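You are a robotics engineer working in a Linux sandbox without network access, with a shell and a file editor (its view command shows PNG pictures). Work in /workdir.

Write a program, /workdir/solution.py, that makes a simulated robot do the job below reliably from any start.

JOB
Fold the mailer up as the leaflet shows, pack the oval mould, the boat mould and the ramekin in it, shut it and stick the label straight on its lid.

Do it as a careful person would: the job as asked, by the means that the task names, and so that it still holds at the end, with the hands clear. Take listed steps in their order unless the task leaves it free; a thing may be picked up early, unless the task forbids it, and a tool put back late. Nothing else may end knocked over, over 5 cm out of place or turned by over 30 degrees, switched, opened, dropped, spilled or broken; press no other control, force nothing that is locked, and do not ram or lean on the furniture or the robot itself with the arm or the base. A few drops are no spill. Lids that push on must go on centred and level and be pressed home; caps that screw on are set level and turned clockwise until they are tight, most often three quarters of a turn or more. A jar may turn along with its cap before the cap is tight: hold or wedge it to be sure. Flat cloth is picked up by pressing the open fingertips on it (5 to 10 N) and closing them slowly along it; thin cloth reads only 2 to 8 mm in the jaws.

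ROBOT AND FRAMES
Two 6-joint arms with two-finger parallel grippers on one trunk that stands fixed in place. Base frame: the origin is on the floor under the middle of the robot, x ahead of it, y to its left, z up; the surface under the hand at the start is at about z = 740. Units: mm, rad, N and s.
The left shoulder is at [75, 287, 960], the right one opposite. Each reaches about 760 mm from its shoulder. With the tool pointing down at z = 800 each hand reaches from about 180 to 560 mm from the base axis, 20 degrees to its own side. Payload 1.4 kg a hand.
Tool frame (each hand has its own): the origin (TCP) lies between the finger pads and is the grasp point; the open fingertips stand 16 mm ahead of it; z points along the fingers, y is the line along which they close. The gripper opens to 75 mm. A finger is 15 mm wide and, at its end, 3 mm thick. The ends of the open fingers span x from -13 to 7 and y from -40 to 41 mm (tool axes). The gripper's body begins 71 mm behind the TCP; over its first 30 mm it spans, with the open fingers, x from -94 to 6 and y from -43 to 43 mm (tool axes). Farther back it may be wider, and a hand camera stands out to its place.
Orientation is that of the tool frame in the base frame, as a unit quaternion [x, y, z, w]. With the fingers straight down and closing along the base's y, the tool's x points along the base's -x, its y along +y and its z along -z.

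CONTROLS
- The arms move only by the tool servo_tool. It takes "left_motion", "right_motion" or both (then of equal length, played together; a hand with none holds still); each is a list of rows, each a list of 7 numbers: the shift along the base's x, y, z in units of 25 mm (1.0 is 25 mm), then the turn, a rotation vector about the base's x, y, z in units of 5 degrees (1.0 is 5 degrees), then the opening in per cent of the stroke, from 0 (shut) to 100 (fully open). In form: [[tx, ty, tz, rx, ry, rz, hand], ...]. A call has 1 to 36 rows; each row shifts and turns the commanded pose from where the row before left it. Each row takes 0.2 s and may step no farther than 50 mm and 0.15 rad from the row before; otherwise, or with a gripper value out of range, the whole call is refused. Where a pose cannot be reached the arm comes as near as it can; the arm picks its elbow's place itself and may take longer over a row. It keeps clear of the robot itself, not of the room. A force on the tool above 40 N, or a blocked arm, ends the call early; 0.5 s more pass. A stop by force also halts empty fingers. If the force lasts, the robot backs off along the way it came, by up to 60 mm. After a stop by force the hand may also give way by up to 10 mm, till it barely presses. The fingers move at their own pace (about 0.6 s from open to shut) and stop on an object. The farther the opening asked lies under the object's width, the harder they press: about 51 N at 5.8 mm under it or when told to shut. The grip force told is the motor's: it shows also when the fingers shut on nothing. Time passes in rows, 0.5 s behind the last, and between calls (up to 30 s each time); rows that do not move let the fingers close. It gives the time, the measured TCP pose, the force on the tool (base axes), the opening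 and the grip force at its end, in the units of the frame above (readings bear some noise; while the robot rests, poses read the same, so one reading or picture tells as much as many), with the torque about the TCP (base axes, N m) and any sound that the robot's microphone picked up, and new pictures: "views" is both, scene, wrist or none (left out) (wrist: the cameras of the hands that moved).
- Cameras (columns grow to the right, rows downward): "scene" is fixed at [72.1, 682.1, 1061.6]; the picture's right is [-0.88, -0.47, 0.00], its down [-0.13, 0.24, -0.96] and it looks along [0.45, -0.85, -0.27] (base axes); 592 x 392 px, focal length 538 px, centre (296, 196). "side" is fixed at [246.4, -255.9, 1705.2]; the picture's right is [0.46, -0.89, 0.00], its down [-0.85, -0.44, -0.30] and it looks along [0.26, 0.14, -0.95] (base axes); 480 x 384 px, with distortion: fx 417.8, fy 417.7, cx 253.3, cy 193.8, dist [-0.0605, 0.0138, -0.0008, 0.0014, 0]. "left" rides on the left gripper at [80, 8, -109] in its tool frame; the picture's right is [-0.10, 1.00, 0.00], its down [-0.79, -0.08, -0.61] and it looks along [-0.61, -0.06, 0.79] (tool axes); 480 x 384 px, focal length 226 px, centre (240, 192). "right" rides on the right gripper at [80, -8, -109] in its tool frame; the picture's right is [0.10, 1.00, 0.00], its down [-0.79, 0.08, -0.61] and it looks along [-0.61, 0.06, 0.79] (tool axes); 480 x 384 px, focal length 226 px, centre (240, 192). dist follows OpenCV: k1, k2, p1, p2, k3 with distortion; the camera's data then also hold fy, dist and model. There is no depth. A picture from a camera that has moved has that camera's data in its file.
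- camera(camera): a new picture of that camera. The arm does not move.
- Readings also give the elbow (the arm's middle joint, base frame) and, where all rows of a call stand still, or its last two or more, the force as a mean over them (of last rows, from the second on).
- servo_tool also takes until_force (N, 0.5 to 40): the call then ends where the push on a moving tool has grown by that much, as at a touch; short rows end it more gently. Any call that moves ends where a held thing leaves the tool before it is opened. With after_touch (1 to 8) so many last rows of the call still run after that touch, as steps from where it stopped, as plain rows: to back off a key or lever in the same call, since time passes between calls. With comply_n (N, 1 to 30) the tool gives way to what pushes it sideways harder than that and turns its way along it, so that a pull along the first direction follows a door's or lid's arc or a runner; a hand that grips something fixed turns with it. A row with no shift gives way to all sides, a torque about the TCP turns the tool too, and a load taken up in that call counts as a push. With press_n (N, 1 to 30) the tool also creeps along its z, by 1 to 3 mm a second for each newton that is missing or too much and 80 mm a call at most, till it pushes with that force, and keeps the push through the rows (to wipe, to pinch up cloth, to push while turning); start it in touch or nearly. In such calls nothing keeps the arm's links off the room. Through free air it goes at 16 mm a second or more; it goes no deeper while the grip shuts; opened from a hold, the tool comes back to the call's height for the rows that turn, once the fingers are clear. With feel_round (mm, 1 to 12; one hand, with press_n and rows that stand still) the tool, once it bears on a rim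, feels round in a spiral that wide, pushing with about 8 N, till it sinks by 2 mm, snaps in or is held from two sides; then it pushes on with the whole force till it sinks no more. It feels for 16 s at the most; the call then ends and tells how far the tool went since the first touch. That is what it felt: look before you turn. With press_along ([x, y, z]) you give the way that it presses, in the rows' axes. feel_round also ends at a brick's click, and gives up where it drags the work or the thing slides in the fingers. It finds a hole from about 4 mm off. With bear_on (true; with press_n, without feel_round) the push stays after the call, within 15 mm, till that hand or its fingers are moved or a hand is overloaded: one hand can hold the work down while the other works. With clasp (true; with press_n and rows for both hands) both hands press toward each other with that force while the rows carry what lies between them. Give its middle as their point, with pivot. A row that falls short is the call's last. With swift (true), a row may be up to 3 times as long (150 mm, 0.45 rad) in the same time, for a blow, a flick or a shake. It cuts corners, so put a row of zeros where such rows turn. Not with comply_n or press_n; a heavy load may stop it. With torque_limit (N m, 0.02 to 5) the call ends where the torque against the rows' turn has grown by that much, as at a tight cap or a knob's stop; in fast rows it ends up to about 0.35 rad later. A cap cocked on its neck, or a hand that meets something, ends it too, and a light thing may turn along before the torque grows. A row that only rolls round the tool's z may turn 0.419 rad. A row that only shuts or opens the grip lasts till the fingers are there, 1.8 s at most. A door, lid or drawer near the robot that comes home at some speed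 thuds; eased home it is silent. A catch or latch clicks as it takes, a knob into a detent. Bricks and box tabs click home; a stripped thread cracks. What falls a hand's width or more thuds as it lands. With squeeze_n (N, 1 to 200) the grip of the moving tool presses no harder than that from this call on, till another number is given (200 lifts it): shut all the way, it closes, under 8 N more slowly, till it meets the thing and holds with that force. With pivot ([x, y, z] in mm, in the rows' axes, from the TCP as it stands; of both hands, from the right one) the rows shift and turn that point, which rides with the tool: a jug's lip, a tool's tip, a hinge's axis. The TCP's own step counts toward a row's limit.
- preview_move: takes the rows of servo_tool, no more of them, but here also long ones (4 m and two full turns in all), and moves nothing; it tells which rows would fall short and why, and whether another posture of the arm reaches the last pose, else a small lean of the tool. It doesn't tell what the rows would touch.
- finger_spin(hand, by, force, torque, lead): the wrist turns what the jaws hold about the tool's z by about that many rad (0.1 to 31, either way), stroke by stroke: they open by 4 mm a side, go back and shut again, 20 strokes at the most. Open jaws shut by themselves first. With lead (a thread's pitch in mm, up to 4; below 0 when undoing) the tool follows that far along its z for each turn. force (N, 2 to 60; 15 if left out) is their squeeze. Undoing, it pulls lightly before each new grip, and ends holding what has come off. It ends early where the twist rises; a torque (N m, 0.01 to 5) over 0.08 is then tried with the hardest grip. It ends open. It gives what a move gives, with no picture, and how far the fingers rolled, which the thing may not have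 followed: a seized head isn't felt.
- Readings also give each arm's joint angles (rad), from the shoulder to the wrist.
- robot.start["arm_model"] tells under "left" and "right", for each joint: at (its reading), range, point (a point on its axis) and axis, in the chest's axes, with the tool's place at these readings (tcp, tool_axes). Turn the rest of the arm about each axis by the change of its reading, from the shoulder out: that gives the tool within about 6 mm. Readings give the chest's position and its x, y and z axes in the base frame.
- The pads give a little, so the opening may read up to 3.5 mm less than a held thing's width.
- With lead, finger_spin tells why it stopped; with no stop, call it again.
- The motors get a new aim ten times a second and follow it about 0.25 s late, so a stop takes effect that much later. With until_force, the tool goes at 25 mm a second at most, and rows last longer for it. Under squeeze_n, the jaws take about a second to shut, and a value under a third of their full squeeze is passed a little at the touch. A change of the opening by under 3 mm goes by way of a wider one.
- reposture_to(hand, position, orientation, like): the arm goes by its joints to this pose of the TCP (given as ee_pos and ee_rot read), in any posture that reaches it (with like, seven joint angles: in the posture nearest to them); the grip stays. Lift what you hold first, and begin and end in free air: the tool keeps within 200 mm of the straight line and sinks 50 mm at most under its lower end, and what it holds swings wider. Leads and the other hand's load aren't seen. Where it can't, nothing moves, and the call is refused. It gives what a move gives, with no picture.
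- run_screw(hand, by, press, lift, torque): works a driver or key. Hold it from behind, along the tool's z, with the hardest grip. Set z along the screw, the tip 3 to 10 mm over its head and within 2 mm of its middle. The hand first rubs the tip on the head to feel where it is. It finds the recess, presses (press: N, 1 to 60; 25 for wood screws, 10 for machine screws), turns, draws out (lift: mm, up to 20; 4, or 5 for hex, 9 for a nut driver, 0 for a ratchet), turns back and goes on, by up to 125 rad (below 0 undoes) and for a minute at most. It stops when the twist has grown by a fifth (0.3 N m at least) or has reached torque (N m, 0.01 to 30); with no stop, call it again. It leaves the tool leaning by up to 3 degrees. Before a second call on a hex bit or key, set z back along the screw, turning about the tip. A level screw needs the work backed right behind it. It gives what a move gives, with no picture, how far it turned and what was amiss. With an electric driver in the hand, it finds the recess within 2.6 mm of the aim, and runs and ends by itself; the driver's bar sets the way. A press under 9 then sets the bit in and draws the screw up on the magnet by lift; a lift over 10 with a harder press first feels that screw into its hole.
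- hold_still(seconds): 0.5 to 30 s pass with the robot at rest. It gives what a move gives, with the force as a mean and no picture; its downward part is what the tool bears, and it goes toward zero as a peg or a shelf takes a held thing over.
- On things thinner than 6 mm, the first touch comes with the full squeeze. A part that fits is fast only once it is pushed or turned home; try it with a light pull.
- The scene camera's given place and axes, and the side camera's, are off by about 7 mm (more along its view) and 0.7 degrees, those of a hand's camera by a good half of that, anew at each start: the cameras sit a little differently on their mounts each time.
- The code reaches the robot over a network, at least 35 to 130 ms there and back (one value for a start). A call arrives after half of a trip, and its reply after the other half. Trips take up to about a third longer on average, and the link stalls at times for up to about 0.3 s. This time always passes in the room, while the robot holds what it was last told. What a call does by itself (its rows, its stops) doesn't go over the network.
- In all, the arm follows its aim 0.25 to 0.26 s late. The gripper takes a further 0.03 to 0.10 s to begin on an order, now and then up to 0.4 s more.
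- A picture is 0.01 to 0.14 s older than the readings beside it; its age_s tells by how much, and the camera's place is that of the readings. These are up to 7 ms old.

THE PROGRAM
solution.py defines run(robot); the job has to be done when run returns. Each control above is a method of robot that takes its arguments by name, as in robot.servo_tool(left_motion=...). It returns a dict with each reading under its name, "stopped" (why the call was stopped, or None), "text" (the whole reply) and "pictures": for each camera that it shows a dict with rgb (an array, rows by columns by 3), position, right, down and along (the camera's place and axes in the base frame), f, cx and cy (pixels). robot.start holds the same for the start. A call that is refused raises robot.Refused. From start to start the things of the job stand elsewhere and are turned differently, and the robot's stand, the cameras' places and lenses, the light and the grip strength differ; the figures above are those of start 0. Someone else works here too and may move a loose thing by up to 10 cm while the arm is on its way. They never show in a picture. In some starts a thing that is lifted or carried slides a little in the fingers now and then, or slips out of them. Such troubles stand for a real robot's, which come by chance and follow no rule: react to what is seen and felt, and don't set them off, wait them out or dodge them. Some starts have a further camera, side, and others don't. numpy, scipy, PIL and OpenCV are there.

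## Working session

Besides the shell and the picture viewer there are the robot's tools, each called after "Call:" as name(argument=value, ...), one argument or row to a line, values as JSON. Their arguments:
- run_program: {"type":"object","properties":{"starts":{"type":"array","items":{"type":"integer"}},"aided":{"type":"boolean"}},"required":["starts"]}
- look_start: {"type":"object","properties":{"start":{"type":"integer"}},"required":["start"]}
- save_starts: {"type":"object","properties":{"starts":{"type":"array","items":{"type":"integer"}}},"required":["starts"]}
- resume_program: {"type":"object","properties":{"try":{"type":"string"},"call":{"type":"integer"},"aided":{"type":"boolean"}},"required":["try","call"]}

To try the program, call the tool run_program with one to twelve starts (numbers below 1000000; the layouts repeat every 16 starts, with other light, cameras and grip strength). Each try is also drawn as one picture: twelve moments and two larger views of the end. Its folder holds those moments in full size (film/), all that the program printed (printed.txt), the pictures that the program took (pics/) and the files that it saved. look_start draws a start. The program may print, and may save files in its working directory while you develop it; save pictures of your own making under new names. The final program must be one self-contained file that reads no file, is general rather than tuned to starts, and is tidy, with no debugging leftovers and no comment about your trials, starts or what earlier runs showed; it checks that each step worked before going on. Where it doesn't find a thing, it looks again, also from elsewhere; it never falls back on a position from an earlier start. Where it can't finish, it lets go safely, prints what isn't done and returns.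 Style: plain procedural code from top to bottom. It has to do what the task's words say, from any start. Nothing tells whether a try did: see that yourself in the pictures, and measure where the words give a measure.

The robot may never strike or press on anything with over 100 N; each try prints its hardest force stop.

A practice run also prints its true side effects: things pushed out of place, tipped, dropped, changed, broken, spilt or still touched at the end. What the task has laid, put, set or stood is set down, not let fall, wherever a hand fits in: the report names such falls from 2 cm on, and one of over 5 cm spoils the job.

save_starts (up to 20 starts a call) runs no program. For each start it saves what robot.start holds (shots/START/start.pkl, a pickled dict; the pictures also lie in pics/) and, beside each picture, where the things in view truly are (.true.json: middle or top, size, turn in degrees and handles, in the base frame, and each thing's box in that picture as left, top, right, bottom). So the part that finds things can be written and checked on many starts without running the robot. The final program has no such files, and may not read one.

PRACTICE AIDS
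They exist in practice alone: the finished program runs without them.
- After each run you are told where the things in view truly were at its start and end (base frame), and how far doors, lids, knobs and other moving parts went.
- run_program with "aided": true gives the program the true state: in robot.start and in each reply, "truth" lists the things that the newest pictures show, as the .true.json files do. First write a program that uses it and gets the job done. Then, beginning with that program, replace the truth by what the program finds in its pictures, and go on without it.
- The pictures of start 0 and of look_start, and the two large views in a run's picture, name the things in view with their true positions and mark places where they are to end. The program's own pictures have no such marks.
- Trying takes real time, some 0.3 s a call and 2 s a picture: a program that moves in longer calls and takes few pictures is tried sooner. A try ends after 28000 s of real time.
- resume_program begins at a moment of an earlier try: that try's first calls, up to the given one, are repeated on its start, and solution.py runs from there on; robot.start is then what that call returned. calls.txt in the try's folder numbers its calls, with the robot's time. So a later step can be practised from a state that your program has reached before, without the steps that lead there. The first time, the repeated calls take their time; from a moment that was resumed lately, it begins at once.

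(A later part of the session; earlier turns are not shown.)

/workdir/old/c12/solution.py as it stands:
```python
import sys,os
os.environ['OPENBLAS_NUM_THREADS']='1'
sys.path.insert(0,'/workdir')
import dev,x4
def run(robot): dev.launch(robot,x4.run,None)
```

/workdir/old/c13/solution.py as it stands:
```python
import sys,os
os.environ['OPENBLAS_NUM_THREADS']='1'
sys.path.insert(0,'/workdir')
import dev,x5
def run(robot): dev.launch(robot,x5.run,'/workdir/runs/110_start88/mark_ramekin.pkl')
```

View /workdir/runs/118_start138/film.png

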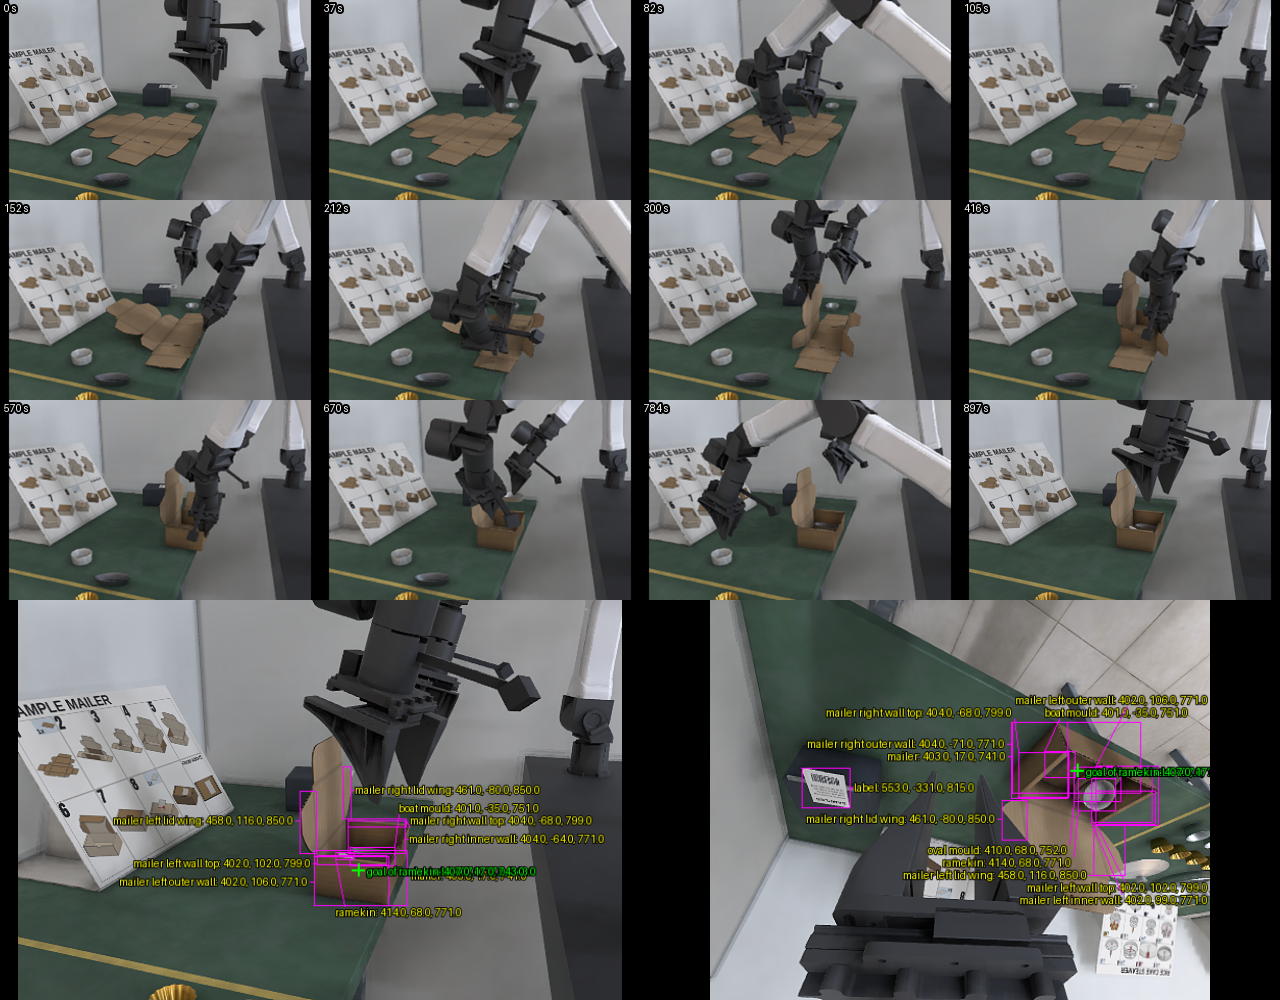

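```bash
cd /workdir && cat pack.py; tail -75 runs/118_start138/calls.txt | cut -c1-260; ls runs/118_start138/pics | tail -50
```

```text
from lid import *
SEATS={'oval':(R,0,42.5,[(36,1,0)]),'boat':(L,0,-52,[(36,1,0)]),'ramekin':(L,19.5,-12,[(15,-1,0),(25,-1,0)])}
SLANTS=[(back,side,along) for back in(5,22,36,-12) for side in(1,-1) for along in(0,45,-45,90)]
def thing(n): return [a for a in dev.R[0].known.values() if n in a['name']][0]
def snap(robot,tag,name,cams):
    if not dev.R[0].known: return
    a=thing(name); b=true_box()
    print(name,tag,at(inv(b),a['centre']),'yaw',round((a['yaw']+180-heading(b))%180-90),'tilt',a['tilt'],a['foot_top_z'],S['r'][cams[0]+'_width'])
def grasp(h,name,back,side,along):
    """the tool's pose in the frame of a mould whose wall it pinches, so many degrees along the rim from the middle of a side"""
    a,b,height=MOULDS[name]; c,s=cs(along); k=side*SIDE[h]; slope,inset=(5,1.5) if a==b else (15,3)
    return shifted(turned(-k*np.degrees(np.arctan2(b*s,a*c)))@lean(h,back,side*slope,0,[0,0,height/2+0.5]),[(a-inset)*s,k*(b-inset)*c,0])
PINCH=28
def ease(h,T):
    """how much room the arm has for a grasp, less a little for a wrist that is turned far and for each time that it has missed"""
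    room=margin(h,[raised(T,z) for z in(0,25,55,90)],PINCH); missed=sum(np.linalg.norm(at(T,[0,0,-100])-p)<20 for p in S.get('missed',[]))
    return room if room<0 else min(room,14)-abs(reach(h,T)[5])**3-6*missed
def holds(h,name,B,slants):
    """the ways to take a mould, best first: their ease, the mould's frame and the grasp"""
    ways=[(B@turned(a),grasp(h,name,*slant),slant[2]) for slant in slants if name=='oval' or not slant[2] for a in range(0,360,45 if name=='ramekin' else 180)]
    return sorted(((ease(h,B@G)-abs(along)/20,B,G) for B,G,along in ways),key=lambda c:-c[0])
def swept(P,poses): return np.min([blank_gap((P[...,:2]-B[:2,3])@B[:2,:2]) for B in poses],0)
def parking(h,name,ways,poses,need):
    """a way to hold the mould, and a bare place off the blank's way where it can be put down and taken up again"""
    packer=SEATS[name][0]; x,y=np.moveaxis((GRID-S['table'][:2,3])@S['table'][:2,:2],-1,0)
    room=np.min([x-25,805-y,swept(GRID,poses),S['bare']+8,box_gap((GRID-S['label'][:2,3])@S['label'][:2,:2],[33,0],[72,60])-25]+[np.linalg.norm(GRID-B[:2,3],axis=-1)-MOULDS[n][0]-8 for n,B in S['moulds'].items() if n!=name],0); places=[]
    P=GRID[::4,::4][room[::4,::4]>15]; cost=np.linalg.norm(P-S['moulds'][name][:2,3],axis=1)+np.maximum(np.linalg.norm(P-[60,300*SIDE[packer]],axis=1)-450,0)
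    for a in range(-90,91,30 if need>5 else 15):
        least=on_grid(room,P[:,None]+at(turned(a),mould_points(name)[:72:6])[:,:2]).min(1)
        places+=[(c-8*min(g,22),*p,a) for c,g,p in zip(cost,least,P) if g>3]
    tried=[(0,0,0)]
    for _,*p in sorted(places):
        if np.abs(np.subtract(tried,p)).max(1).min()<min(13+need+len(tried)/5,15+2*need): continue
        tried.append(p); B=planar(*p)
        if len(tried)>500: break
        if max(ease(packer,B@grasp(packer,name,*slant)) for slant in SEATS[name][3])<need: continue
        for way in ways:
            if ease(h,B@way[2])>need: return *way[1:],B
def best(ways): return [w for w in ways[:6] if w[0]>min(ways[0][0]-2,8)]
def lookouts(h,p,dist):
    """two poses from which a hand sees a point well and has room"""
    az=np.degrees(np.arctan2(p[1]-300*SIDE[h],p[0]-60)); poses=[gaze(h,az+da,tilt,0,p,dist) for tilt in(5,20,-8,35) for da in(0,-30,30)]
    return sorted(poses,key=lambda T:-min(margin(h,[T],75),25))[:2]
def spy(robot,h,name):
    """look for a mould from above where it was last seen, then from farther off"""
    last=S['moulds'][name][:3,3]; S['wanted']=None
    for dist,most in((260,130),(340,300)):
        for T in lookouts(h,last,dist):
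            travel(robot,h,T,75); share,B=find_mould(look(robot,h),name,last,most); print('spy',share)
            if share>0.5: S['moulds'][name]=B; S['wanted']=name; return B
    raise RuntimeError('the '+name+' is not to be seen')
def pick(robot,h,name,B,G):
    """take hold of a mould; tells whether it is in the fingers"""
    travel(robot,h,raised(B@G,90),PINCH)
    for d in(35,0):
        seen,share=fit_mould(tinted(look(robot,h)),name,B,(14,9,5,3,2)); print('pick',d,round(share,2),(inv(B)@seen)[:2,3],round(heading(inv(B)@seen)))
        if share<0.4 or np.linalg.norm((seen-B)[:3,3])>(20 if d else 9): go(robot,h,raised(B@G,90)); return False
        B=S['moulds'][name]=shifted(B,(seen-B)[:3,3]) if name=='ramekin' or reach(h,seen@G) is None else seen
        go(robot,h,raised(B@G,max(d,9)),step=12,tol=2)
    for tol in(1.6,1.8,2.1,2.5):
        go(robot,h,raised(B@G,9),B@G,step=3,still=3); print('near',miss(h))
        if np.linalg.norm(miss(h))<tol: break
    snap(robot,'at',name,[h]); a,b=MOULDS[name][:2]
    jaw(robot,h,0); S[h]['taken']=B@G; S[h]['load']=[[*at(inv(G),[x,y,10]),12] for x in(12-a,a-12) for y in(12-b,b-12)]
    go(robot,h,raised(B@G,35),step=10); snap(robot,'up',name,[h])
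    if holding(robot,h,name): return True
    S.setdefault('missed',[]).append(at(B@G,[0,0,-100])); return False
def holding(robot,h,name):
    """tells whether the mould is still held; if not, the hand opens and rises"""
    if 1<S['r'][h+'_width']<8: return True
    S['moulds'][name]=planar(*tip(h)[:2],0); release(robot,h,PINCH); return False
def release(robot,h,w):
    jaw(robot,h,w); S[h]['load']=[]; go(robot,h,raised(S[h]['aim'],20),raised(S[h]['aim'],70),step=12)
def park(robot,h,name,poses):
    """put a mould aside, where the blank will not come and where it is easily taken up"""
    ways=holds(h,name,S['moulds'][name],SLANTS); fair=[w for w in ways[:20] if w[0]>2]
    found=parking(h,name,best(ways),poses,7) or parking(h,name,fair,poses,7) or parking(h,name,fair,poses,2)
    if not found: raise RuntimeError('there is no place to put the '+name+' aside')
    B,G,place=found; print('park',place[:2,3],heading(place))
    if not pick(robot,h,name,B,G): return
    travel(robot,h,raised(place@G,35))
    if not holding(robot,h,name): return
    go(robot,h,raised(place@G,8),step=10,tol=2); go(robot,h,place@G,step=4,learn=False)
    release(robot,h,PINCH); S['moulds'][name]=place; snap(robot,'parked',name,[h])
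def seat_pose(h,name):
    _,x,y,_=SEATS[name]; s=SIDE[h]; B=S['box']@shifted(np.eye(4),[x,y,THICK])
    if name=='ramekin': return B@turned(-90*s)
    Rm=rotv([np.radians(10)*s,0,0]); foot=np.array([0,-s*(MOULDS[name][1]-5),0])
    return B@pose(Rm,foot-Rm@foot)
def stow(robot,h,name,G):
    """carry the held mould over the side wall and set it on the box's floor"""
    s=SIDE[h]; over=lambda z,y=0:shifted(seat_pose(h,name)@G,bv([0,y,z])); beside=s*150-SEATS[name][2]
    travel(robot,h,over(72,beside)); observe(robot,OTHER[h],slack=9)
    if not holding(robot,h,name): return False
    go(robot,h,over(72,s*12),step=20); snap(robot,'over',name,[h,'scene']); tin=name!='ramekin'
    go(robot,h,over(32,s*3*tin),step=10,tol=1.5); go(robot,h,over(6),step=6,tol=1); go(robot,h,over(0),step=3,learn=False); snap(robot,'down',name,[h,'scene'])
    jaw(robot,h,16 if tin else 11); S[h]['load']=[]; aside=-s*17*tin
    go(robot,h,over(0,aside),over(6,aside/2),over(20,aside/2),over(80),step=5,learn=False); snap(robot,'off',name,[h,'side'])
    go(robot,h,over(80,s*12),over(80,beside+s*60),step=25); return True
def packed(name):
    """how much of a mould's seat in the box looks grey in the latest view of the box"""
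    v=tinted(S['view']); C=inv(S['box'])@v['C']; rim=mould_points(name)[:72]
    P=np.concatenate([rim*[k,k,1] for k in(0.3,0.6,0.9)])+[*SEATS[name][1:3],THICK]; u=proj(C,P); k=np.clip(np.int32(u),0,[479,383])
    shown=(np.abs(on_plane(C,u,61)[:,:2])<[48,78]).all(1)&(v['mask'][k[:,1],k[:,0]]==0)
    return v['grey'][k[shown,1],k[shown,0]].sum()/max(shown.sum(),20)
def gather(robot,h):
    """draw the two tins back from the front wall and in from the side walls, to leave room for the lid's flap and wings"""
    for out,start,end in((14,49,24),(28,-62,-53)):
        spot=lambda x,y,z:key((22,out,90),[x,y*SIDE[h],z]); middle=(start+2*end)/3
        run_keys(robot,h,spot(5,start,95),spot(5,start,35),step=15,tol=2); run_keys(robot,h,spot(5,start,35),spot(5,start,12),step=8,tol=2)
        run_keys(robot,h,spot(5,start,12),spot(39,start,12),step=6,tol=2); P('backed',at_box(h)); snap(robot,'back','oval' if start>0 else 'boat',[h])
        run_keys(robot,h,spot(39,start,12),spot(14,start,12),spot(14,end,12),step=6,tol=2); P('gathered',at_box(h)); snap(robot,'in','oval' if start>0 else 'boat',[h]); snap(robot,'in','ramekin',[h])
        run_keys(robot,h,spot(14,end,12),spot(12,middle,20),spot(8,middle,95),step=12)
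    for name in SEATS: snap(robot,'end',name,[h])
def pack_one(robot,name):
    h=SEATS[name][0]
    for again in range(8):
        score,B,G=holds(h,name,spy(robot,h,name),SEATS[name][3])[0]; print('seen',B[:2,3],'ease',score)
        if score<(2 if again else 3): park(robot,h,name,[S['box']])
        elif pick(robot,h,name,B,G) and stow(robot,h,name,G):
            locate(robot,h); print('packed',packed(name))
            if packed(name)>0.15: del S['moulds'][name]; mark(name); return
    raise RuntimeError('the '+name+' cannot be packed')
def pack_moulds(robot):
    S['work']=shifted(S['work'],[22,10,0]); carry(robot,L,S['work']); ungrip(robot,L); S['standing']=True; run_keys(robot,L,OUT); locate(robot,R)
    for name in SEATS:
        if name=='boat': locate(robot,L)
        pack_one(robot,name)
    gather(robot,L); run_keys(robot,L,OUT)
422 778.0 s camera
423 779.9 s servo_tool
424 781.0 s hold_still
425 782.2 s hold_still
426 782.3 s camera
427 784.2 s servo_tool
428 785.6 s servo_tool
429 786.9 s servo_tool
430 788.0 s hold_still
431 788.1 s camera
432 789.6 s servo_tool
433 790.9 s servo_tool
434 792.1 s servo_tool
435 793.4 s servo_tool
436 795.4 s servo_tool
437 796.5 s servo_tool
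438 798.1 s servo_tool
439 803.2 s servo_tool
440 804.1 s servo_tool
441 806.0 s servo_tool
442 807.1 s hold_still
443 807.2 s camera
444 809.5 s servo_tool
445 811.9 s servo_tool
446 813.8 s servo_tool
447 815.0 s servo_tool
448 816.3 s servo_tool
449 817.5 s servo_tool
450 818.8 s servo_tool
451 820.0 s servo_tool
452 821.9 s servo_tool
453 823.1 s servo_tool
454 824.4 s servo_tool
455 826.0 s servo_tool
456 827.3 s servo_tool
457 828.5 s servo_tool
458 829.8 s servo_tool
459 830.7 s servo_tool
460 832.0 s servo_tool
461 833.7 s servo_tool
462 837.5 s servo_tool
463 840.4 s servo_tool
464 842.9 s servo_tool
465 844.7 s servo_tool
466 845.8 s hold_still
467 846.0 s camera
468 848.6 s servo_tool
469 851.5 s servo_tool
470 855.0 s servo_tool
471 856.2 s servo_tool
472 857.5 s servo_tool
473 860.2 s servo_tool
474 862.1 s servo_tool
475 864.6 s servo_tool
476 867.1 s servo_tool
477 869.0 s servo_tool
478 870.1 s hold_still
479 870.2 s camera
480 872.5 s servo_tool
481 875.8 s servo_tool
482 876.9 s hold_still
483 877.0 s camera
484 879.4 s servo_tool
485 880.5 s hold_still
486 880.6 s camera
487 883.1 s servo_tool
488 884.3 s hold_still
489 884.4 s camera
490 886.7 s servo_tool
491 887.9 s hold_still
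492 888.0 s camera
493 889.5 s servo_tool
494 891.7 s servo_tool
495 894.6 s servo_tool
496 897.3 s servo_tool
342_right.json
342_right.png
353_right.json
353_right.png
375_right.json
375_right.png
384_right.json
384_right.png
388_right.json
388_right.png
391_right.json
391_right.png
396_right.json
396_right.png
407_left.json
407_left.png
428_right.json
428_right.png
433_left.json
433_left.png
437_left.json
437_left.png
440_left.json
440_left.png
446_left.json
446_left.png
456_right.json
456_right.png
469_left.json
469_left.png
473_left.json
473_left.png
477_left.json
477_left.png
483_left.json
483_left.png
495_right.json
495_right.png
520_left.json
520_left.png
533_left.json
533_left.png
537_left.json
537_left.png
540_left.json
540_left.png
543_left.json
543_left.png
546_left.json
546_left.png
```

```bash
cd /workdir && cmp solution.py fallback3.py && echo unchanged && python3 -c "
from PIL import Image, ImageDraw
names=['456_right','469_left','473_left','477_left','483_left','495_right','520_left','533_left']
names=['446_left']+names
W=Image.new('RGB',(480*3,384*3))
for i,n in enumerate(names):
    im=Image.open(f'runs/118_start138/pics/{n}.png').convert('RGB'); ImageDraw.Draw(im).text((5,5),n,fill=(255,255,0)); W.paste(im,(480*(i%3),384*(i//3)))
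W.save('m138.png')
"; grep -n -i "stop\|force" runs/118_start138/calls.txt runs/118_start136/calls.txt | head
```

```text
unchanged
```

View /workdir/m138.png

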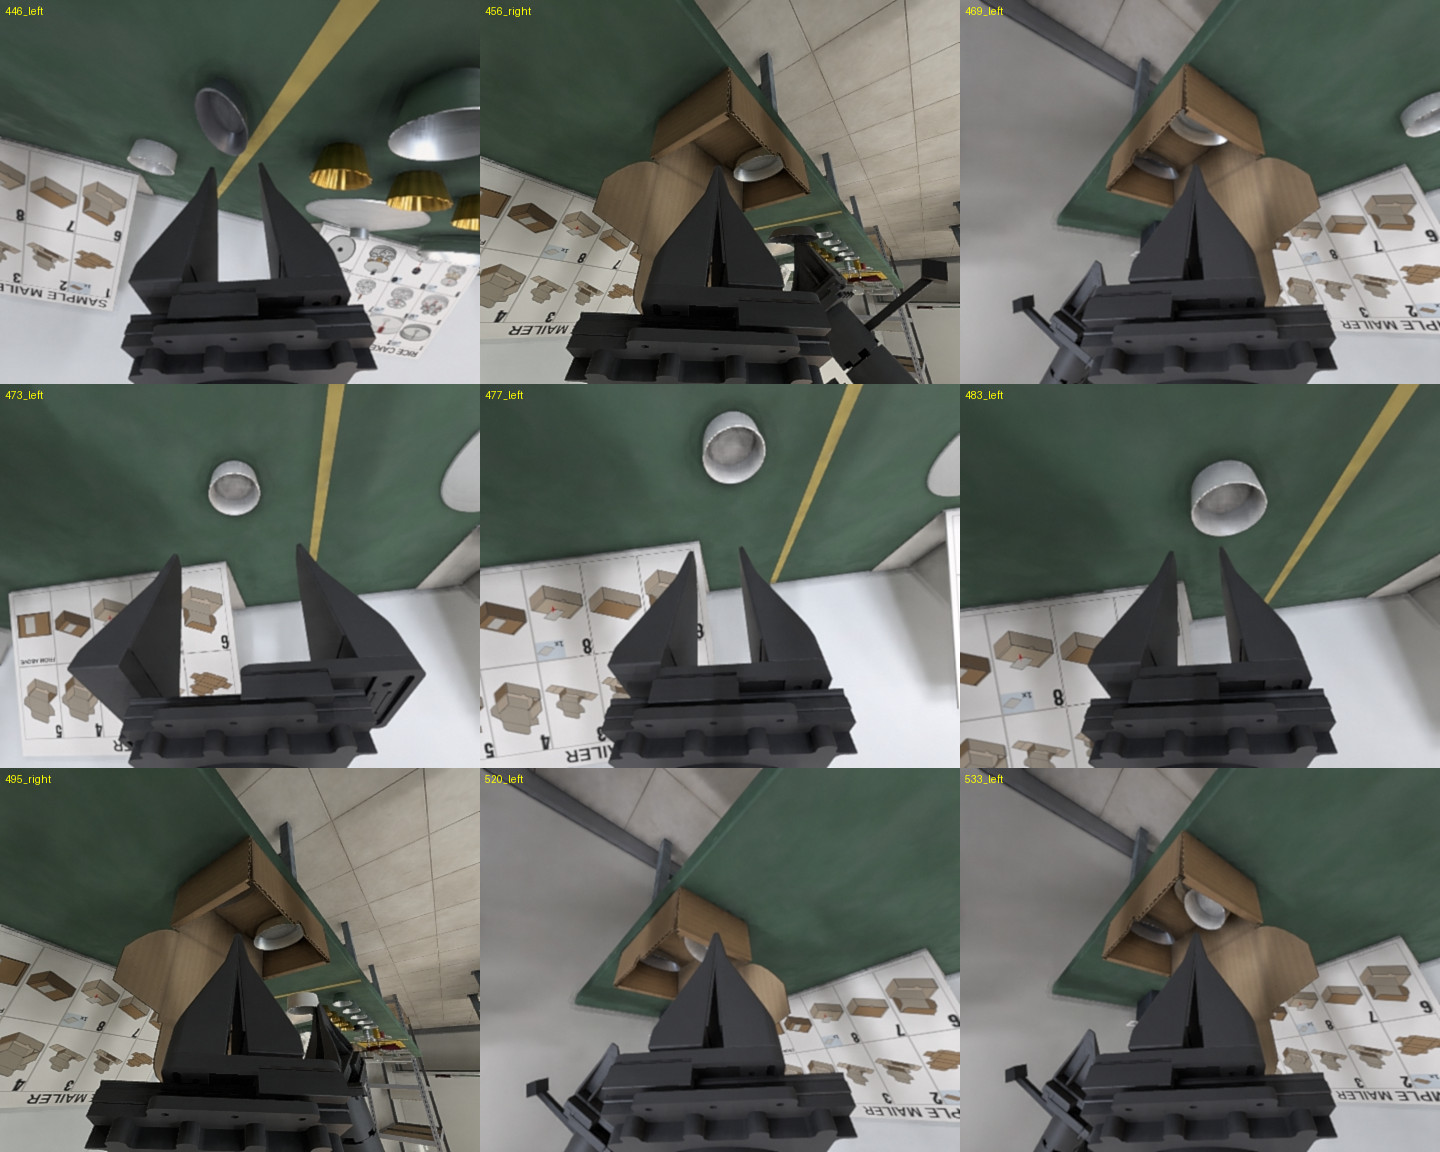

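```bash
cd /workdir && cat > solution.py <<'E'
def run(robot):
    r=robot.start
    print({k:r[k] for k in ('left_ee_pos','left_width','left_ft_force','stopped')})
    seen={}
    for cam in ('right','left','scene','side'):
        try: r=robot.camera(camera=cam)
        except robot.Refused: continue
        t=r['truth']
        for a in (t if isinstance(t,list) else sum(t.values(),[])): seen[a['name']]=a
    for n,a in seen.items():
        if any(k in n for k in ('ramekin','mould','lid','back wall')) or n=='mailer': print(n,{k:a[k] for k in a if k in('centre','yaw','tilt','foot_top_z','angle','size')})
E
sed -n '/^def seat_pose/,/^def packed/p' fallback3.py; sed -n '/^def observe/,/^def [a-z_]*(/p' fallback3.py; sed -n '/^def locate/,/^def [a-z_]*(/p' fallback3.py; sed -n '/^def go(/,/^def [a-z_]*(/p' fallback3.py; grep -n "^MOULDS" -A2 fallback3.py
```

```text
def seat_pose(h, name):
    """A mould's pose as it is set down in the box."""
    _, x, y, _ = SEATS[name]
    s = SIDE[h]
    B = S['box'] @ shifted(np.eye(4), [x, y, THICK])
    if name == 'ramekin':
        return B @ turned(-90 * s)
    Rm = rotation([np.radians(10) * s, 0, 0])
    foot = np.array([0, -s * (MOULDS[name][1] - 5), 0])
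    return B @ pose(Rm, foot - Rm @ foot)


def stow(robot, h, name, G):
    """Carry the held mould over the side wall and set it on the box's floor."""
    s = SIDE[h]

    def over(z, y=0):
        return shifted(seat_pose(h, name) @ G, from_box([0, y, z]))

    beside = s * 150 - SEATS[name][2]
    travel(robot, h, over(72, beside))
    observe(robot, OTHER[h], slack=9)
    if not holding(robot, h, name):
        return False
    go(robot, h, over(72, s * 12), step=20)
    tin = name != 'ramekin'
    go(robot, h, over(32, s * 3 * tin), step=10, tol=1.5)
    go(robot, h, over(6), step=6, tol=1)
    go(robot, h, over(0), step=3, learn=False)
    jaw(robot, h, 16 if tin else 11)
    S[h]['load'] = []
    aside = -s * 17 * tin
    go(robot, h, over(0, aside), over(6, aside / 2), over(20, aside / 2), over(80), step=5, learn=False)
    go(robot, h, over(80, s * 12), over(80, beside + s * 60), step=25)
    return True


def packed(name):
def observe(robot, h, slack=0, **folded):
    """Look at the box with a free hand and note its pose, if that differs by more than slack; tells how far the
    named panels fall short of their angles.
    """
    S['ang'].update(folded)
    run_keys(robot, h, OUT, step=25, still=0)
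    before = S['box']
    for k in (VIEW, offset(VIEW, 0, 30, 70), offset(VIEW, -20, 80, 110)):
        run_keys(robot, h, k)
        v = look(robot, h)
        fit = sight_box(v)
        if fit[0] > 0.35:
            break
    if fit[0] <= 0.35:
        raise RuntimeError('the mailer is not to be seen')
    far = apart(fit[1], before)
    S.update(view=v, fit=fit)
    if far > 30:
        go(robot, h, raised(S[h]['aim'], 120))
    if far > slack:
        S['box'] = fit[1]
    run_keys(robot, h, *[offset(OUT, z=120)] * int(far > 30), OUT, step=25, still=0)
    return max([a - fold_seen(v, fit, name) for name, a in folded.items()], default=0)


# ----------------------------------------------------------------------------------------------------------------------
# Folding the walls, the ears and the sides
# ----------------------------------------------------------------------------------------------------------------------


def under(c, r, t, lean, d=16):
def locate(robot, h, most=35, **folded):
    """Look at the box that no hand holds, and fetch it back if it has left its place."""
    short = observe(robot, h, **folded)
    if apart(S['box'], S['work']) > most:
        grip_front(robot, h)
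        carry(robot, h, S['work'])
        ungrip(robot, h)
        observe(robot, h)
    return short


def swap(robot, h):
def go(robot, h, *poses, tol=None, learn=True, **kw):
    """Move one hand straight through some poses."""
    play(robot, {h: track(h, poses, **kw)}, learn)
    if tol is not None:
        settle(robot, [h], tol)
    return S['r']


def lean(h, back, out, spin, p, pt=TIP):
914:MOULDS = {'oval': (40.5, 27, 19), 'boat': (41, 17, 17), 'ramekin': (26, 26, 22)}  # half length, half width, height
915-CELL = 3.0  # of the map of the table
916-GRID = np.stack(np.meshgrid(np.arange(130, 860, CELL), np.arange(-680, 560, CELL), indexing='ij'), -1)
```

Call:
resume_program(
  try="118_start138",
  call=445,
  aided=true,
)

```text
start 138: the program ran to its end; ended at 813 s after 4 calls; force stops 0; side effects: sb ramekin is still touched; picture: runs/119_start138/film.png
truly, at the start (base frame, mm): mailer middle [479.0, 9.0, 741.0], turned -100.0 degrees; oval mould middle [430.0, -268.0, 749.0], turned 3.0 degrees; mailer inside top [483.0, 8.0, 743.0], turned -100.0 degrees; boat mould middle [490.0, 304.0, 748.0], turned -69.0 degrees; ramekin middle [614.0, 239.0, 751.0], turned 30.0 degrees; label middle [553.0, -331.0, 815.0], turned -79.0 degrees; mailer right front ear middle [383.0, -83.0, 741.0], turned to -0.0 degrees (shut 90.0, open 0.0); mailer left front ear middle [420.0, 128.0, 741.0], turned to -0.0 degrees (shut 90.0, open 0.0); mailer front wall middle [400.0, 23.0, 741.0], turned to 0.0 degrees (shut 90.0, open 0.0); mailer right inner wall middle [448.0, -170.0, 741.0], turned to -0.0 degrees (shut 90.0, open 0.0); mailer right wall top middle [453.0, -139.0, 741.0], turned to -0.0 degrees (shut 90.0, open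 0.0); mailer right outer wall middle [459.0, -107.0, 741.0], turned to -0.0 degrees (shut 90.0, open 0.0); mailer left outer wall middle [499.0, 124.0, 741.0], turned to -0.0 degrees (shut 90.0, open 0.0); mailer left wall top middle [505.0, 156.0, 741.0], turned to -0.0 degrees (shut 90.0, open 0.0); mailer left inner wall middle [510.0, 187.0, 741.0], turned to -0.0 degrees (shut 90.0, open 0.0); mailer right back ear middle [538.0, -111.0, 741.0], turned to 0.0 degrees (shut 90.0, open 0.0)
truly, at the end (base frame, mm): mailer middle [406.0, -53.0, 742.0], turned -90.0 degrees; oval mould middle [406.0, -1.0, 752.0], turned 95.0 degrees; mailer inside top [410.0, -53.0, 743.0], turned -90.0 degrees; boat mould middle [408.0, -111.0, 751.0], turned -96.0 degrees; ramekin middle [415.0, 23.0, 814.0], turned -58.0 degrees; label middle [553.0, -331.0, 815.0], turned -79.0 degrees; mailer left wall top middle [406.0, 32.0, 799.0], turned to 92.9 degrees (shut 90.0, open 0.0); mailer left inner wall middle [406.0, 28.0, 771.0], turned to 86.4 degrees (shut 90.0, open 0.0); mailer left outer wall middle [406.0, 35.0, 771.0], turned to 89.5 degrees (shut 90.0, open 0.0); mailer left lid wing middle [462.0, 45.0, 850.0], turned to -1.3 degrees (shut 90.0, open 0.0); mailer left back ear middle [436.0, 32.0, 770.0], turned to 89.4 degrees (shut 90.0, open 0.0); mailer right lid wing middle [463.0, -151.0, 850.0], turned to -0.1 degrees (shut 90.0, open 0.0); mailer right wall top middle [407.0, -139.0, 799.0], turned to 94.9 degrees (shut 90.0, open 0.0); mailer lid middle [462.0, -53.0, 849.0], turned to -0.3 degrees (shut 90.0, open 0.0); mailer front wall middle [353.0, -54.0, 770.0], turned to 86.8 degrees (shut 90.0, open 0.0); mailer back wall middle [459.0, -53.0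, 771.0], turned to 87.8 degrees (shut 90.0, open 0.0)
truly, parts that move: mailer right front ear turns from 90 (shut) to 0 (open) degrees: -0 at the start, -78.9 to 164.7 on the way, 89.4 at the end; mailer left front ear turns from 90 (shut) to 0 (open) degrees: -0 at the start, -78.9 to 164.5 on the way, 89.4 at the end; mailer front wall turns from 90 (shut) to 0 (open) degrees: 0 at the start, 0 to 161.6 on the way, 86.8 at the end; mailer right inner wall turns from 90 (shut) to 0 (open) degrees: -0 at the start, -0 to 109.2 on the way, 84.3 at the end; mailer right wall top turns from 90 (shut) to 0 (open) degrees: -0 at the start, -0 to 98.9 on the way, 94.9 at the end; mailer right outer wall turns from 90 (shut) to 0 (open) degrees: -0 at the start, -0.1 to 90 on the way, 89.5 at the end; mailer left outer wall turns from 90 (shut) to 0 (open) degrees: -0 at the start, -0.2 to 90.1 on the way, 89.5 at the end; mailer left wall top turns from 90 (shut) to 0 (open) degrees: -0 at the start, -0 to 99 on the way, 92.9 at the end
{'left_ee_pos': [390.3, 32.3, 830.1], 'left_width': 3.2, 'left_ft_force': [-5.5, 5.2, 1.2], 'stopped': None}
mailer {'centre': [406.0, -53.0, 742.0], 'size': [176.0, 103.0, 3.0], 'yaw': -90.0, 'tilt': 0, 'foot_top_z': [740.0, 743.0]}
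oval mould {'centre': [406.0, -1.0, 752.0], 'size': [54.0, 81.0, 19.0], 'yaw': 95.0, 'tilt': 0, 'foot_top_z': [743.0, 762.0]}
boat mould {'centre': [408.0, -111.0, 751.0], 'size': [34.0, 82.0, 17.0], 'yaw': -96.0, 'tilt': 0, 'foot_top_z': [743.0, 760.0]}
ramekin {'centre': [415.0, 23.0, 814.0], 'size': [52.0, 52.0, 22.0], 'yaw': -58.0, 'tilt': 2, 'foot_top_z': [802.0, 827.0]}
mailer left lid wing {'centre': [462.0, 45.0, 850.0]}
mailer right lid wing {'centre': [463.0, -151.0, 850.0]}
mailer lid {'centre': [462.0, -53.0, 849.0]}
mailer back wall {'centre': [459.0, -53.0, 771.0]}
```

```bash
cd /workdir && cp fallback3.py solution.py && ls runs | tail -2
```

```text
118_start153
119_start138
```

```bash
cd /workdir; for f in sight_box fit_box look settle miss grip_front carry ungrip travel apart key holding pack_one pack_moulds gather; do sed -n "/^def $f(/,/^\(def\|[A-Z#]\)/p" fallback3.py | head -n -3; echo; done; grep -n "^VIEW\|^OUT" fallback3.py
```

```text
def sight_box(v):
    """The best fit of the box in a picture, first where it was last and then round about."""
    v['f'] = brownness(v['rgb'])
    fit = fit_box(v, S['box'], S['ang'])
    if fit[0] > 0.65:
        return fit
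    other = max((fit_box(v, B, S['ang']) for B in search_box(v, S['box'], S['ang'])), key=lambda f: f[0])
    return other if other[0] > fit[0] + 0.1 else fit

def fit_box(v, B, ang):
    """The box's pose that matches its outline in a picture: the share of the outline that does, the pose, the folds
    and the camera in the box's frame.
    """
    names = PANEL_NAMES[1:]
    start = np.array([ang.get(n, 0.0) for n in names])
    x = np.zeros(9 + len(names))
    spread = np.r_[8, 8, 4, [0.3] * 3, [1.5] * 3, [7 if ang.get(n) else 3 for n in names]]

    def moved(x):
        return B @ pose(rotation([0, 0, np.radians(x[2])]), [x[0], x[1], 0])

    def model(x):
        return frames(dict(zip(names, start + x[9:]))), inv(moved(x)) @ nudge(v['C'], x[3:9])

    for reach in (18, 14, 10, 7, 5, 3, 2, 2):
        m = match_edges(v, *model(x), reach)
        w = 2 / reach / np.sqrt(1 + (edge_gaps(*model(x), m) / (reach / 3)) ** 2)
        x = solve(lambda x: np.r_[edge_gaps(*model(x), m) * w, x / spread], x, 1, 0.01)
    return (np.abs(edge_gaps(*model(x), m)) < 1).sum() / max(m[4],
                                                             60), moved(x), dict(zip(names, start + x[9:])), model(x)[1]

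def look(robot, h):
    """Take a picture with a hand once it has come to rest."""
    for _ in range(5):
        before = read_joints(S['r'], h)
        take_reading(robot.hold_still(seconds=0.5))
        if np.abs(read_joints(S['r'], h) - before).max() < 0.006:
            break
    r = robot.camera(camera=h)
    return view_of(h, r['pictures'][h])

def settle(robot, hands, tol=1.2):
    """Correct the hands till they are where they should be."""
    for _ in range(4):
        off = [h for h in hands if np.linalg.norm(miss(h)) > tol]
        if not off:
            break
        play(robot, {h: track(h, [], still=3) for h in off})

def miss(h):
    """How far the fingertip is from its aim."""
    return tip(h) - at(S[h]['aim'], TIP)

def grip_front(robot, h):
    """Pinch the front wall."""
    for _ in range(3):
        run_keys(robot, h, offset(GRIP, -7, 30, 55, 50), offset(GRIP, -7, 0, 0, 50), step=15, tol=2)
        run_keys(robot, h, offset(GRIP, -7, 0, 0, 50), offset(GRIP, 0, 0, 0, 12), GRIP, still=3)
        if on_card(h):
            return
        ungrip(robot, h)
        observe(robot, h)
    raise RuntimeError('the fingers miss the front wall')

def carry(robot, h, B):
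    """Slide the box that the hand holds to the pose B."""
    go(robot, h, B @ inv(S['box']) @ S[h]['aim'], step=10, rstep=0.04, learn=False)
    S['box'] = B

def ungrip(robot, h):
    """Let go of the front wall."""
    run_keys(robot, h, GRIP, offset(GRIP, -3, 0, 0, 30), offset(GRIP, -3, 35, 50, 30), step=20)

def travel(robot, h, T, grip=None):
    """Move a hand to a pose through free air."""
    r = play(robot, {h: swing(h, T, grip)})
    if S[h].get('unsure') and tip(h)[2] > TABLE + 110 and not S[h].get('load'):
        fresh(robot, h)
        r = go(robot, h, T)
    return r

def apart(A, B):
    """How far two poses of the box differ at its sides."""
    return np.linalg.norm(at(A, [[0, 100, 0], [0, -100, 0]]) - at(B, [[0, 100, 0], [0, -100, 0]]), axis=1).max()

def key(att, p, w=0, F=(0, 0, 0)):
    """A key from its parts."""
    return np.r_[att, p, w, F].astype(float)

def holding(robot, h, name):
    """Tells whether the mould is still held; if not, the hand opens and rises."""
    if 1 < S['r'][h + '_width'] < 8:
        return True
    S['moulds'][name] = planar(*tip(h)[:2], 0)
    release(robot, h, PINCH)
    return False

def pack_one(robot, name):
    """Find one mould and pack it, if need be after setting it down the right way round."""
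    h = SEATS[name][0]
    for again in range(8):
        score, B, G = holds(h, name, seek_mould(robot, h, name), SEATS[name][3])[0]
        if score < (2 if again else 3):
            park(robot, h, name, [S['box']])
        elif pick(robot, h, name, B, G) and stow(robot, h, name, G):
            locate(robot, h)
            if packed(name) > 0.15:
                del S['moulds'][name]
                return
    raise RuntimeError('the ' + name + ' cannot be packed')

def pack_moulds(robot):
    """Pack the three things."""
    S['work'] = shifted(S['work'], [22, 10, 0])
    carry(robot, LEFT, S['work'])
    ungrip(robot, LEFT)
    S['standing'] = True
    run_keys(robot, LEFT, OUT)
    locate(robot, RIGHT)
    for name in SEATS:
        if name == 'boat':
            locate(robot, LEFT)
        pack_one(robot, name)
    gather(robot, LEFT)
    run_keys(robot, LEFT, OUT)

def gather(robot, h):
    """Draw the two tins back from the front wall and in from the side walls, to leave room for the lid's flap and
    wings.
    """
    for out, start, end in ((14, 49, 24), (28, -62, -53)):

        def spot(x, y, z):
            return key((22, out, 90), [x, y * SIDE[h], z])

        middle = (start + 2 * end) / 3
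        run_keys(robot, h, spot(5, start, 95), spot(5, start, 35), step=15, tol=2)
        run_keys(robot, h, spot(5, start, 35), spot(5, start, 12), step=8, tol=2)
        run_keys(robot, h, spot(5, start, 12), spot(39, start, 12), step=6, tol=2)
        run_keys(robot, h, spot(39, start, 12), spot(14, start, 12), spot(14, end, 12), step=6, tol=2)
        run_keys(robot, h, spot(14, end, 12), spot(12, middle, 20), spot(8, middle, 95), step=12)

463:OUTLINE = outline_points()  # panel, x, y, outward normal, lies on a crease
1411:VIEW = key((18, 18, 45), [-50, 100, 130])  # looks at the box
1412:OUT = key((10, 40, 45), [-20, 190, 130])  # stands by
```

```bash
cd /workdir && cat mk.sh job.py edit.py; sed -n 1,80p dev.py; grep -n "mark\|MARK" runs/116_start121/printed.txt | head -30
```

```text
#!/bin/bash
# usage: mk.sh module func [run mark]   -> writes stub; prints call number for resume
RES=None
if [ -n "$3" ]; then RES="'/workdir/runs/$3/mark_$4.pkl'"; python3 -c "import pickle;print('resume call',pickle.load(open($RES,'rb'))[0])"; fi
cat > /workdir/solution.py <<EE
import sys,os
os.environ['OPENBLAS_NUM_THREADS']='1'
sys.path.insert(0,'/workdir')
import dev,$1
def run(robot): dev.launch(robot,$1.$2,$RES)
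EE
from label import *
STEPS=[(prepare,'finding the things'),(prefold,'bending the front wall'),(fold_walls,'front and back wall'),(fold_ears,'the four ears'),(fold_sides,'the side walls'),(pack_moulds,'packing'),(fold_wings,"the lid's wings"),(shut_lid,'shutting the lid'),(stick_label,'the label')]
def let_go(robot):
    for h in HANDS:
        if S[h].get('load'): travel(robot,h,raised(S[h]['taken'],35)); go(robot,h,S[h]['taken'],step=5,learn=False); release(robot,h,PINCH)
        elif tip(h)[2]<TABLE+170: back_off(robot,h,max(S[h]['grip'],25))
def withdraw(robot):
    for h in HANDS:
        if 'table' in S: travel(robot,h,rest(h))
def run(robot):
    S.clear(); begin(robot.start)
    for k,(step,_) in enumerate(STEPS):
        try: step(robot); mark('_'+step.__name__)
        except (RuntimeError,np.linalg.LinAlgError,robot.Refused) as trouble:
            report(f"Stopped: {trouble}. Not done: {', '.join(name for _,name in STEPS[k:])}.")
            print(__import__('traceback').format_exc())
            with suppress(RuntimeError,robot.Refused): let_go(robot)
            break
    else: report('The mailer is folded, packed, shut and labelled.')
    with suppress(RuntimeError,robot.Refused): withdraw(robot)
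def report(text): print('REPORT',text)
from contextlib import suppress
def sub(f,a,b):
    s=open(f).read(); assert s.count(a)==1,(f,a,s.count(a)); open(f,'w').write(s.replace(a,b))
def block(f,first,nxt,new):
    s=open(f).read(); i=s.index(first); j=s.index(nxt,i+1) if nxt else len(s); open(f,'w').write(s[:i]+new+s[j:])
import sys,pickle,os,builtins,time,traceback
import numpy as np, devlog, core
np.set_printoptions(precision=1,suppress=True,linewidth=200)
R=[None]; SEEN={}
def short(n): return n[7:].replace('left ','L').replace('right ','R').replace('front ear','fear').replace('back ear','bear').replace(' wall','').replace('wall ','').replace('lid wing','wing').replace('tuck ','')
def truth():
    t=R[0].last.get('truth') or []
    return ' '.join(f"{short(a['name'])}={a['now']:.0f}" for a in sorted(t,key=lambda a:short(a['name'])) if 'now' in a and abs(SEEN.get(a['name'],0)-a['now'])>1.5 and not SEEN.update({a['name']:a['now']}))+' '+' '.join(f"@{a['centre']} {a['yaw']+90:.0f} t{a['tilt']}" for a in t if a['name']=='mailer')
def P(*a): print(*a,truth())
def mark(name):
    pickle.dump((R[0].n,{k:v for k,v in core.S.items() if k not in('views','view')}),open(f'mark_{name}.pkl','wb')); print('MARK',name)
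def launch(robot,fn,resume=None):
    robot=devlog.Proxy(robot); R[0]=robot; f=open('out.txt','w'); t0=time.time()
    builtins.print=lambda *a,**k:(f.write(' '.join(map(str,(robot.n,)+a))+'\n'),f.flush())
    for m in list(sys.modules.values()):
        if getattr(m,'__file__','') and str(m.__file__).startswith('/workdir/') and hasattr(m,'mark'): m.mark=mark; m.note=P
    watch()
    if resume:
        robot.n,s=pickle.load(open(resume,'rb')); core.S.update(s)
    else: core.begin(robot.start)
    try: fn(robot)
    except Exception: print(traceback.format_exc())
    mark('end'); print('END real',round(time.time()-t0),'cpu',round(time.process_time()),'sim',robot.last.get('time_s'))
def watch():
    import room
    play=core.play
    def watched(robot,tracks,*a,**k):
        if 'first' in core.S:
            for h,t in tracks.items():
                q=core.joints(h); least={}
                for T,w,F in t[::2]+t[-1:]:
                    q=core.ik(h,T,q)[0]
                    for n,g in room.room_gap(h,q,w,6,True).items(): least[n]=min(least.get(n,99),g)
                near={n:g for n,g in least.items() if g<6 and n not in('box','lid','table')}
                if near: print('NEAR',h,near)
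        return play(robot,tracks,*a,**k)
    for m in list(sys.modules.values()):
        if str(getattr(m,'__file__','')).startswith('/workdir/') and getattr(m,'play',None) is play: m.play=watched
```

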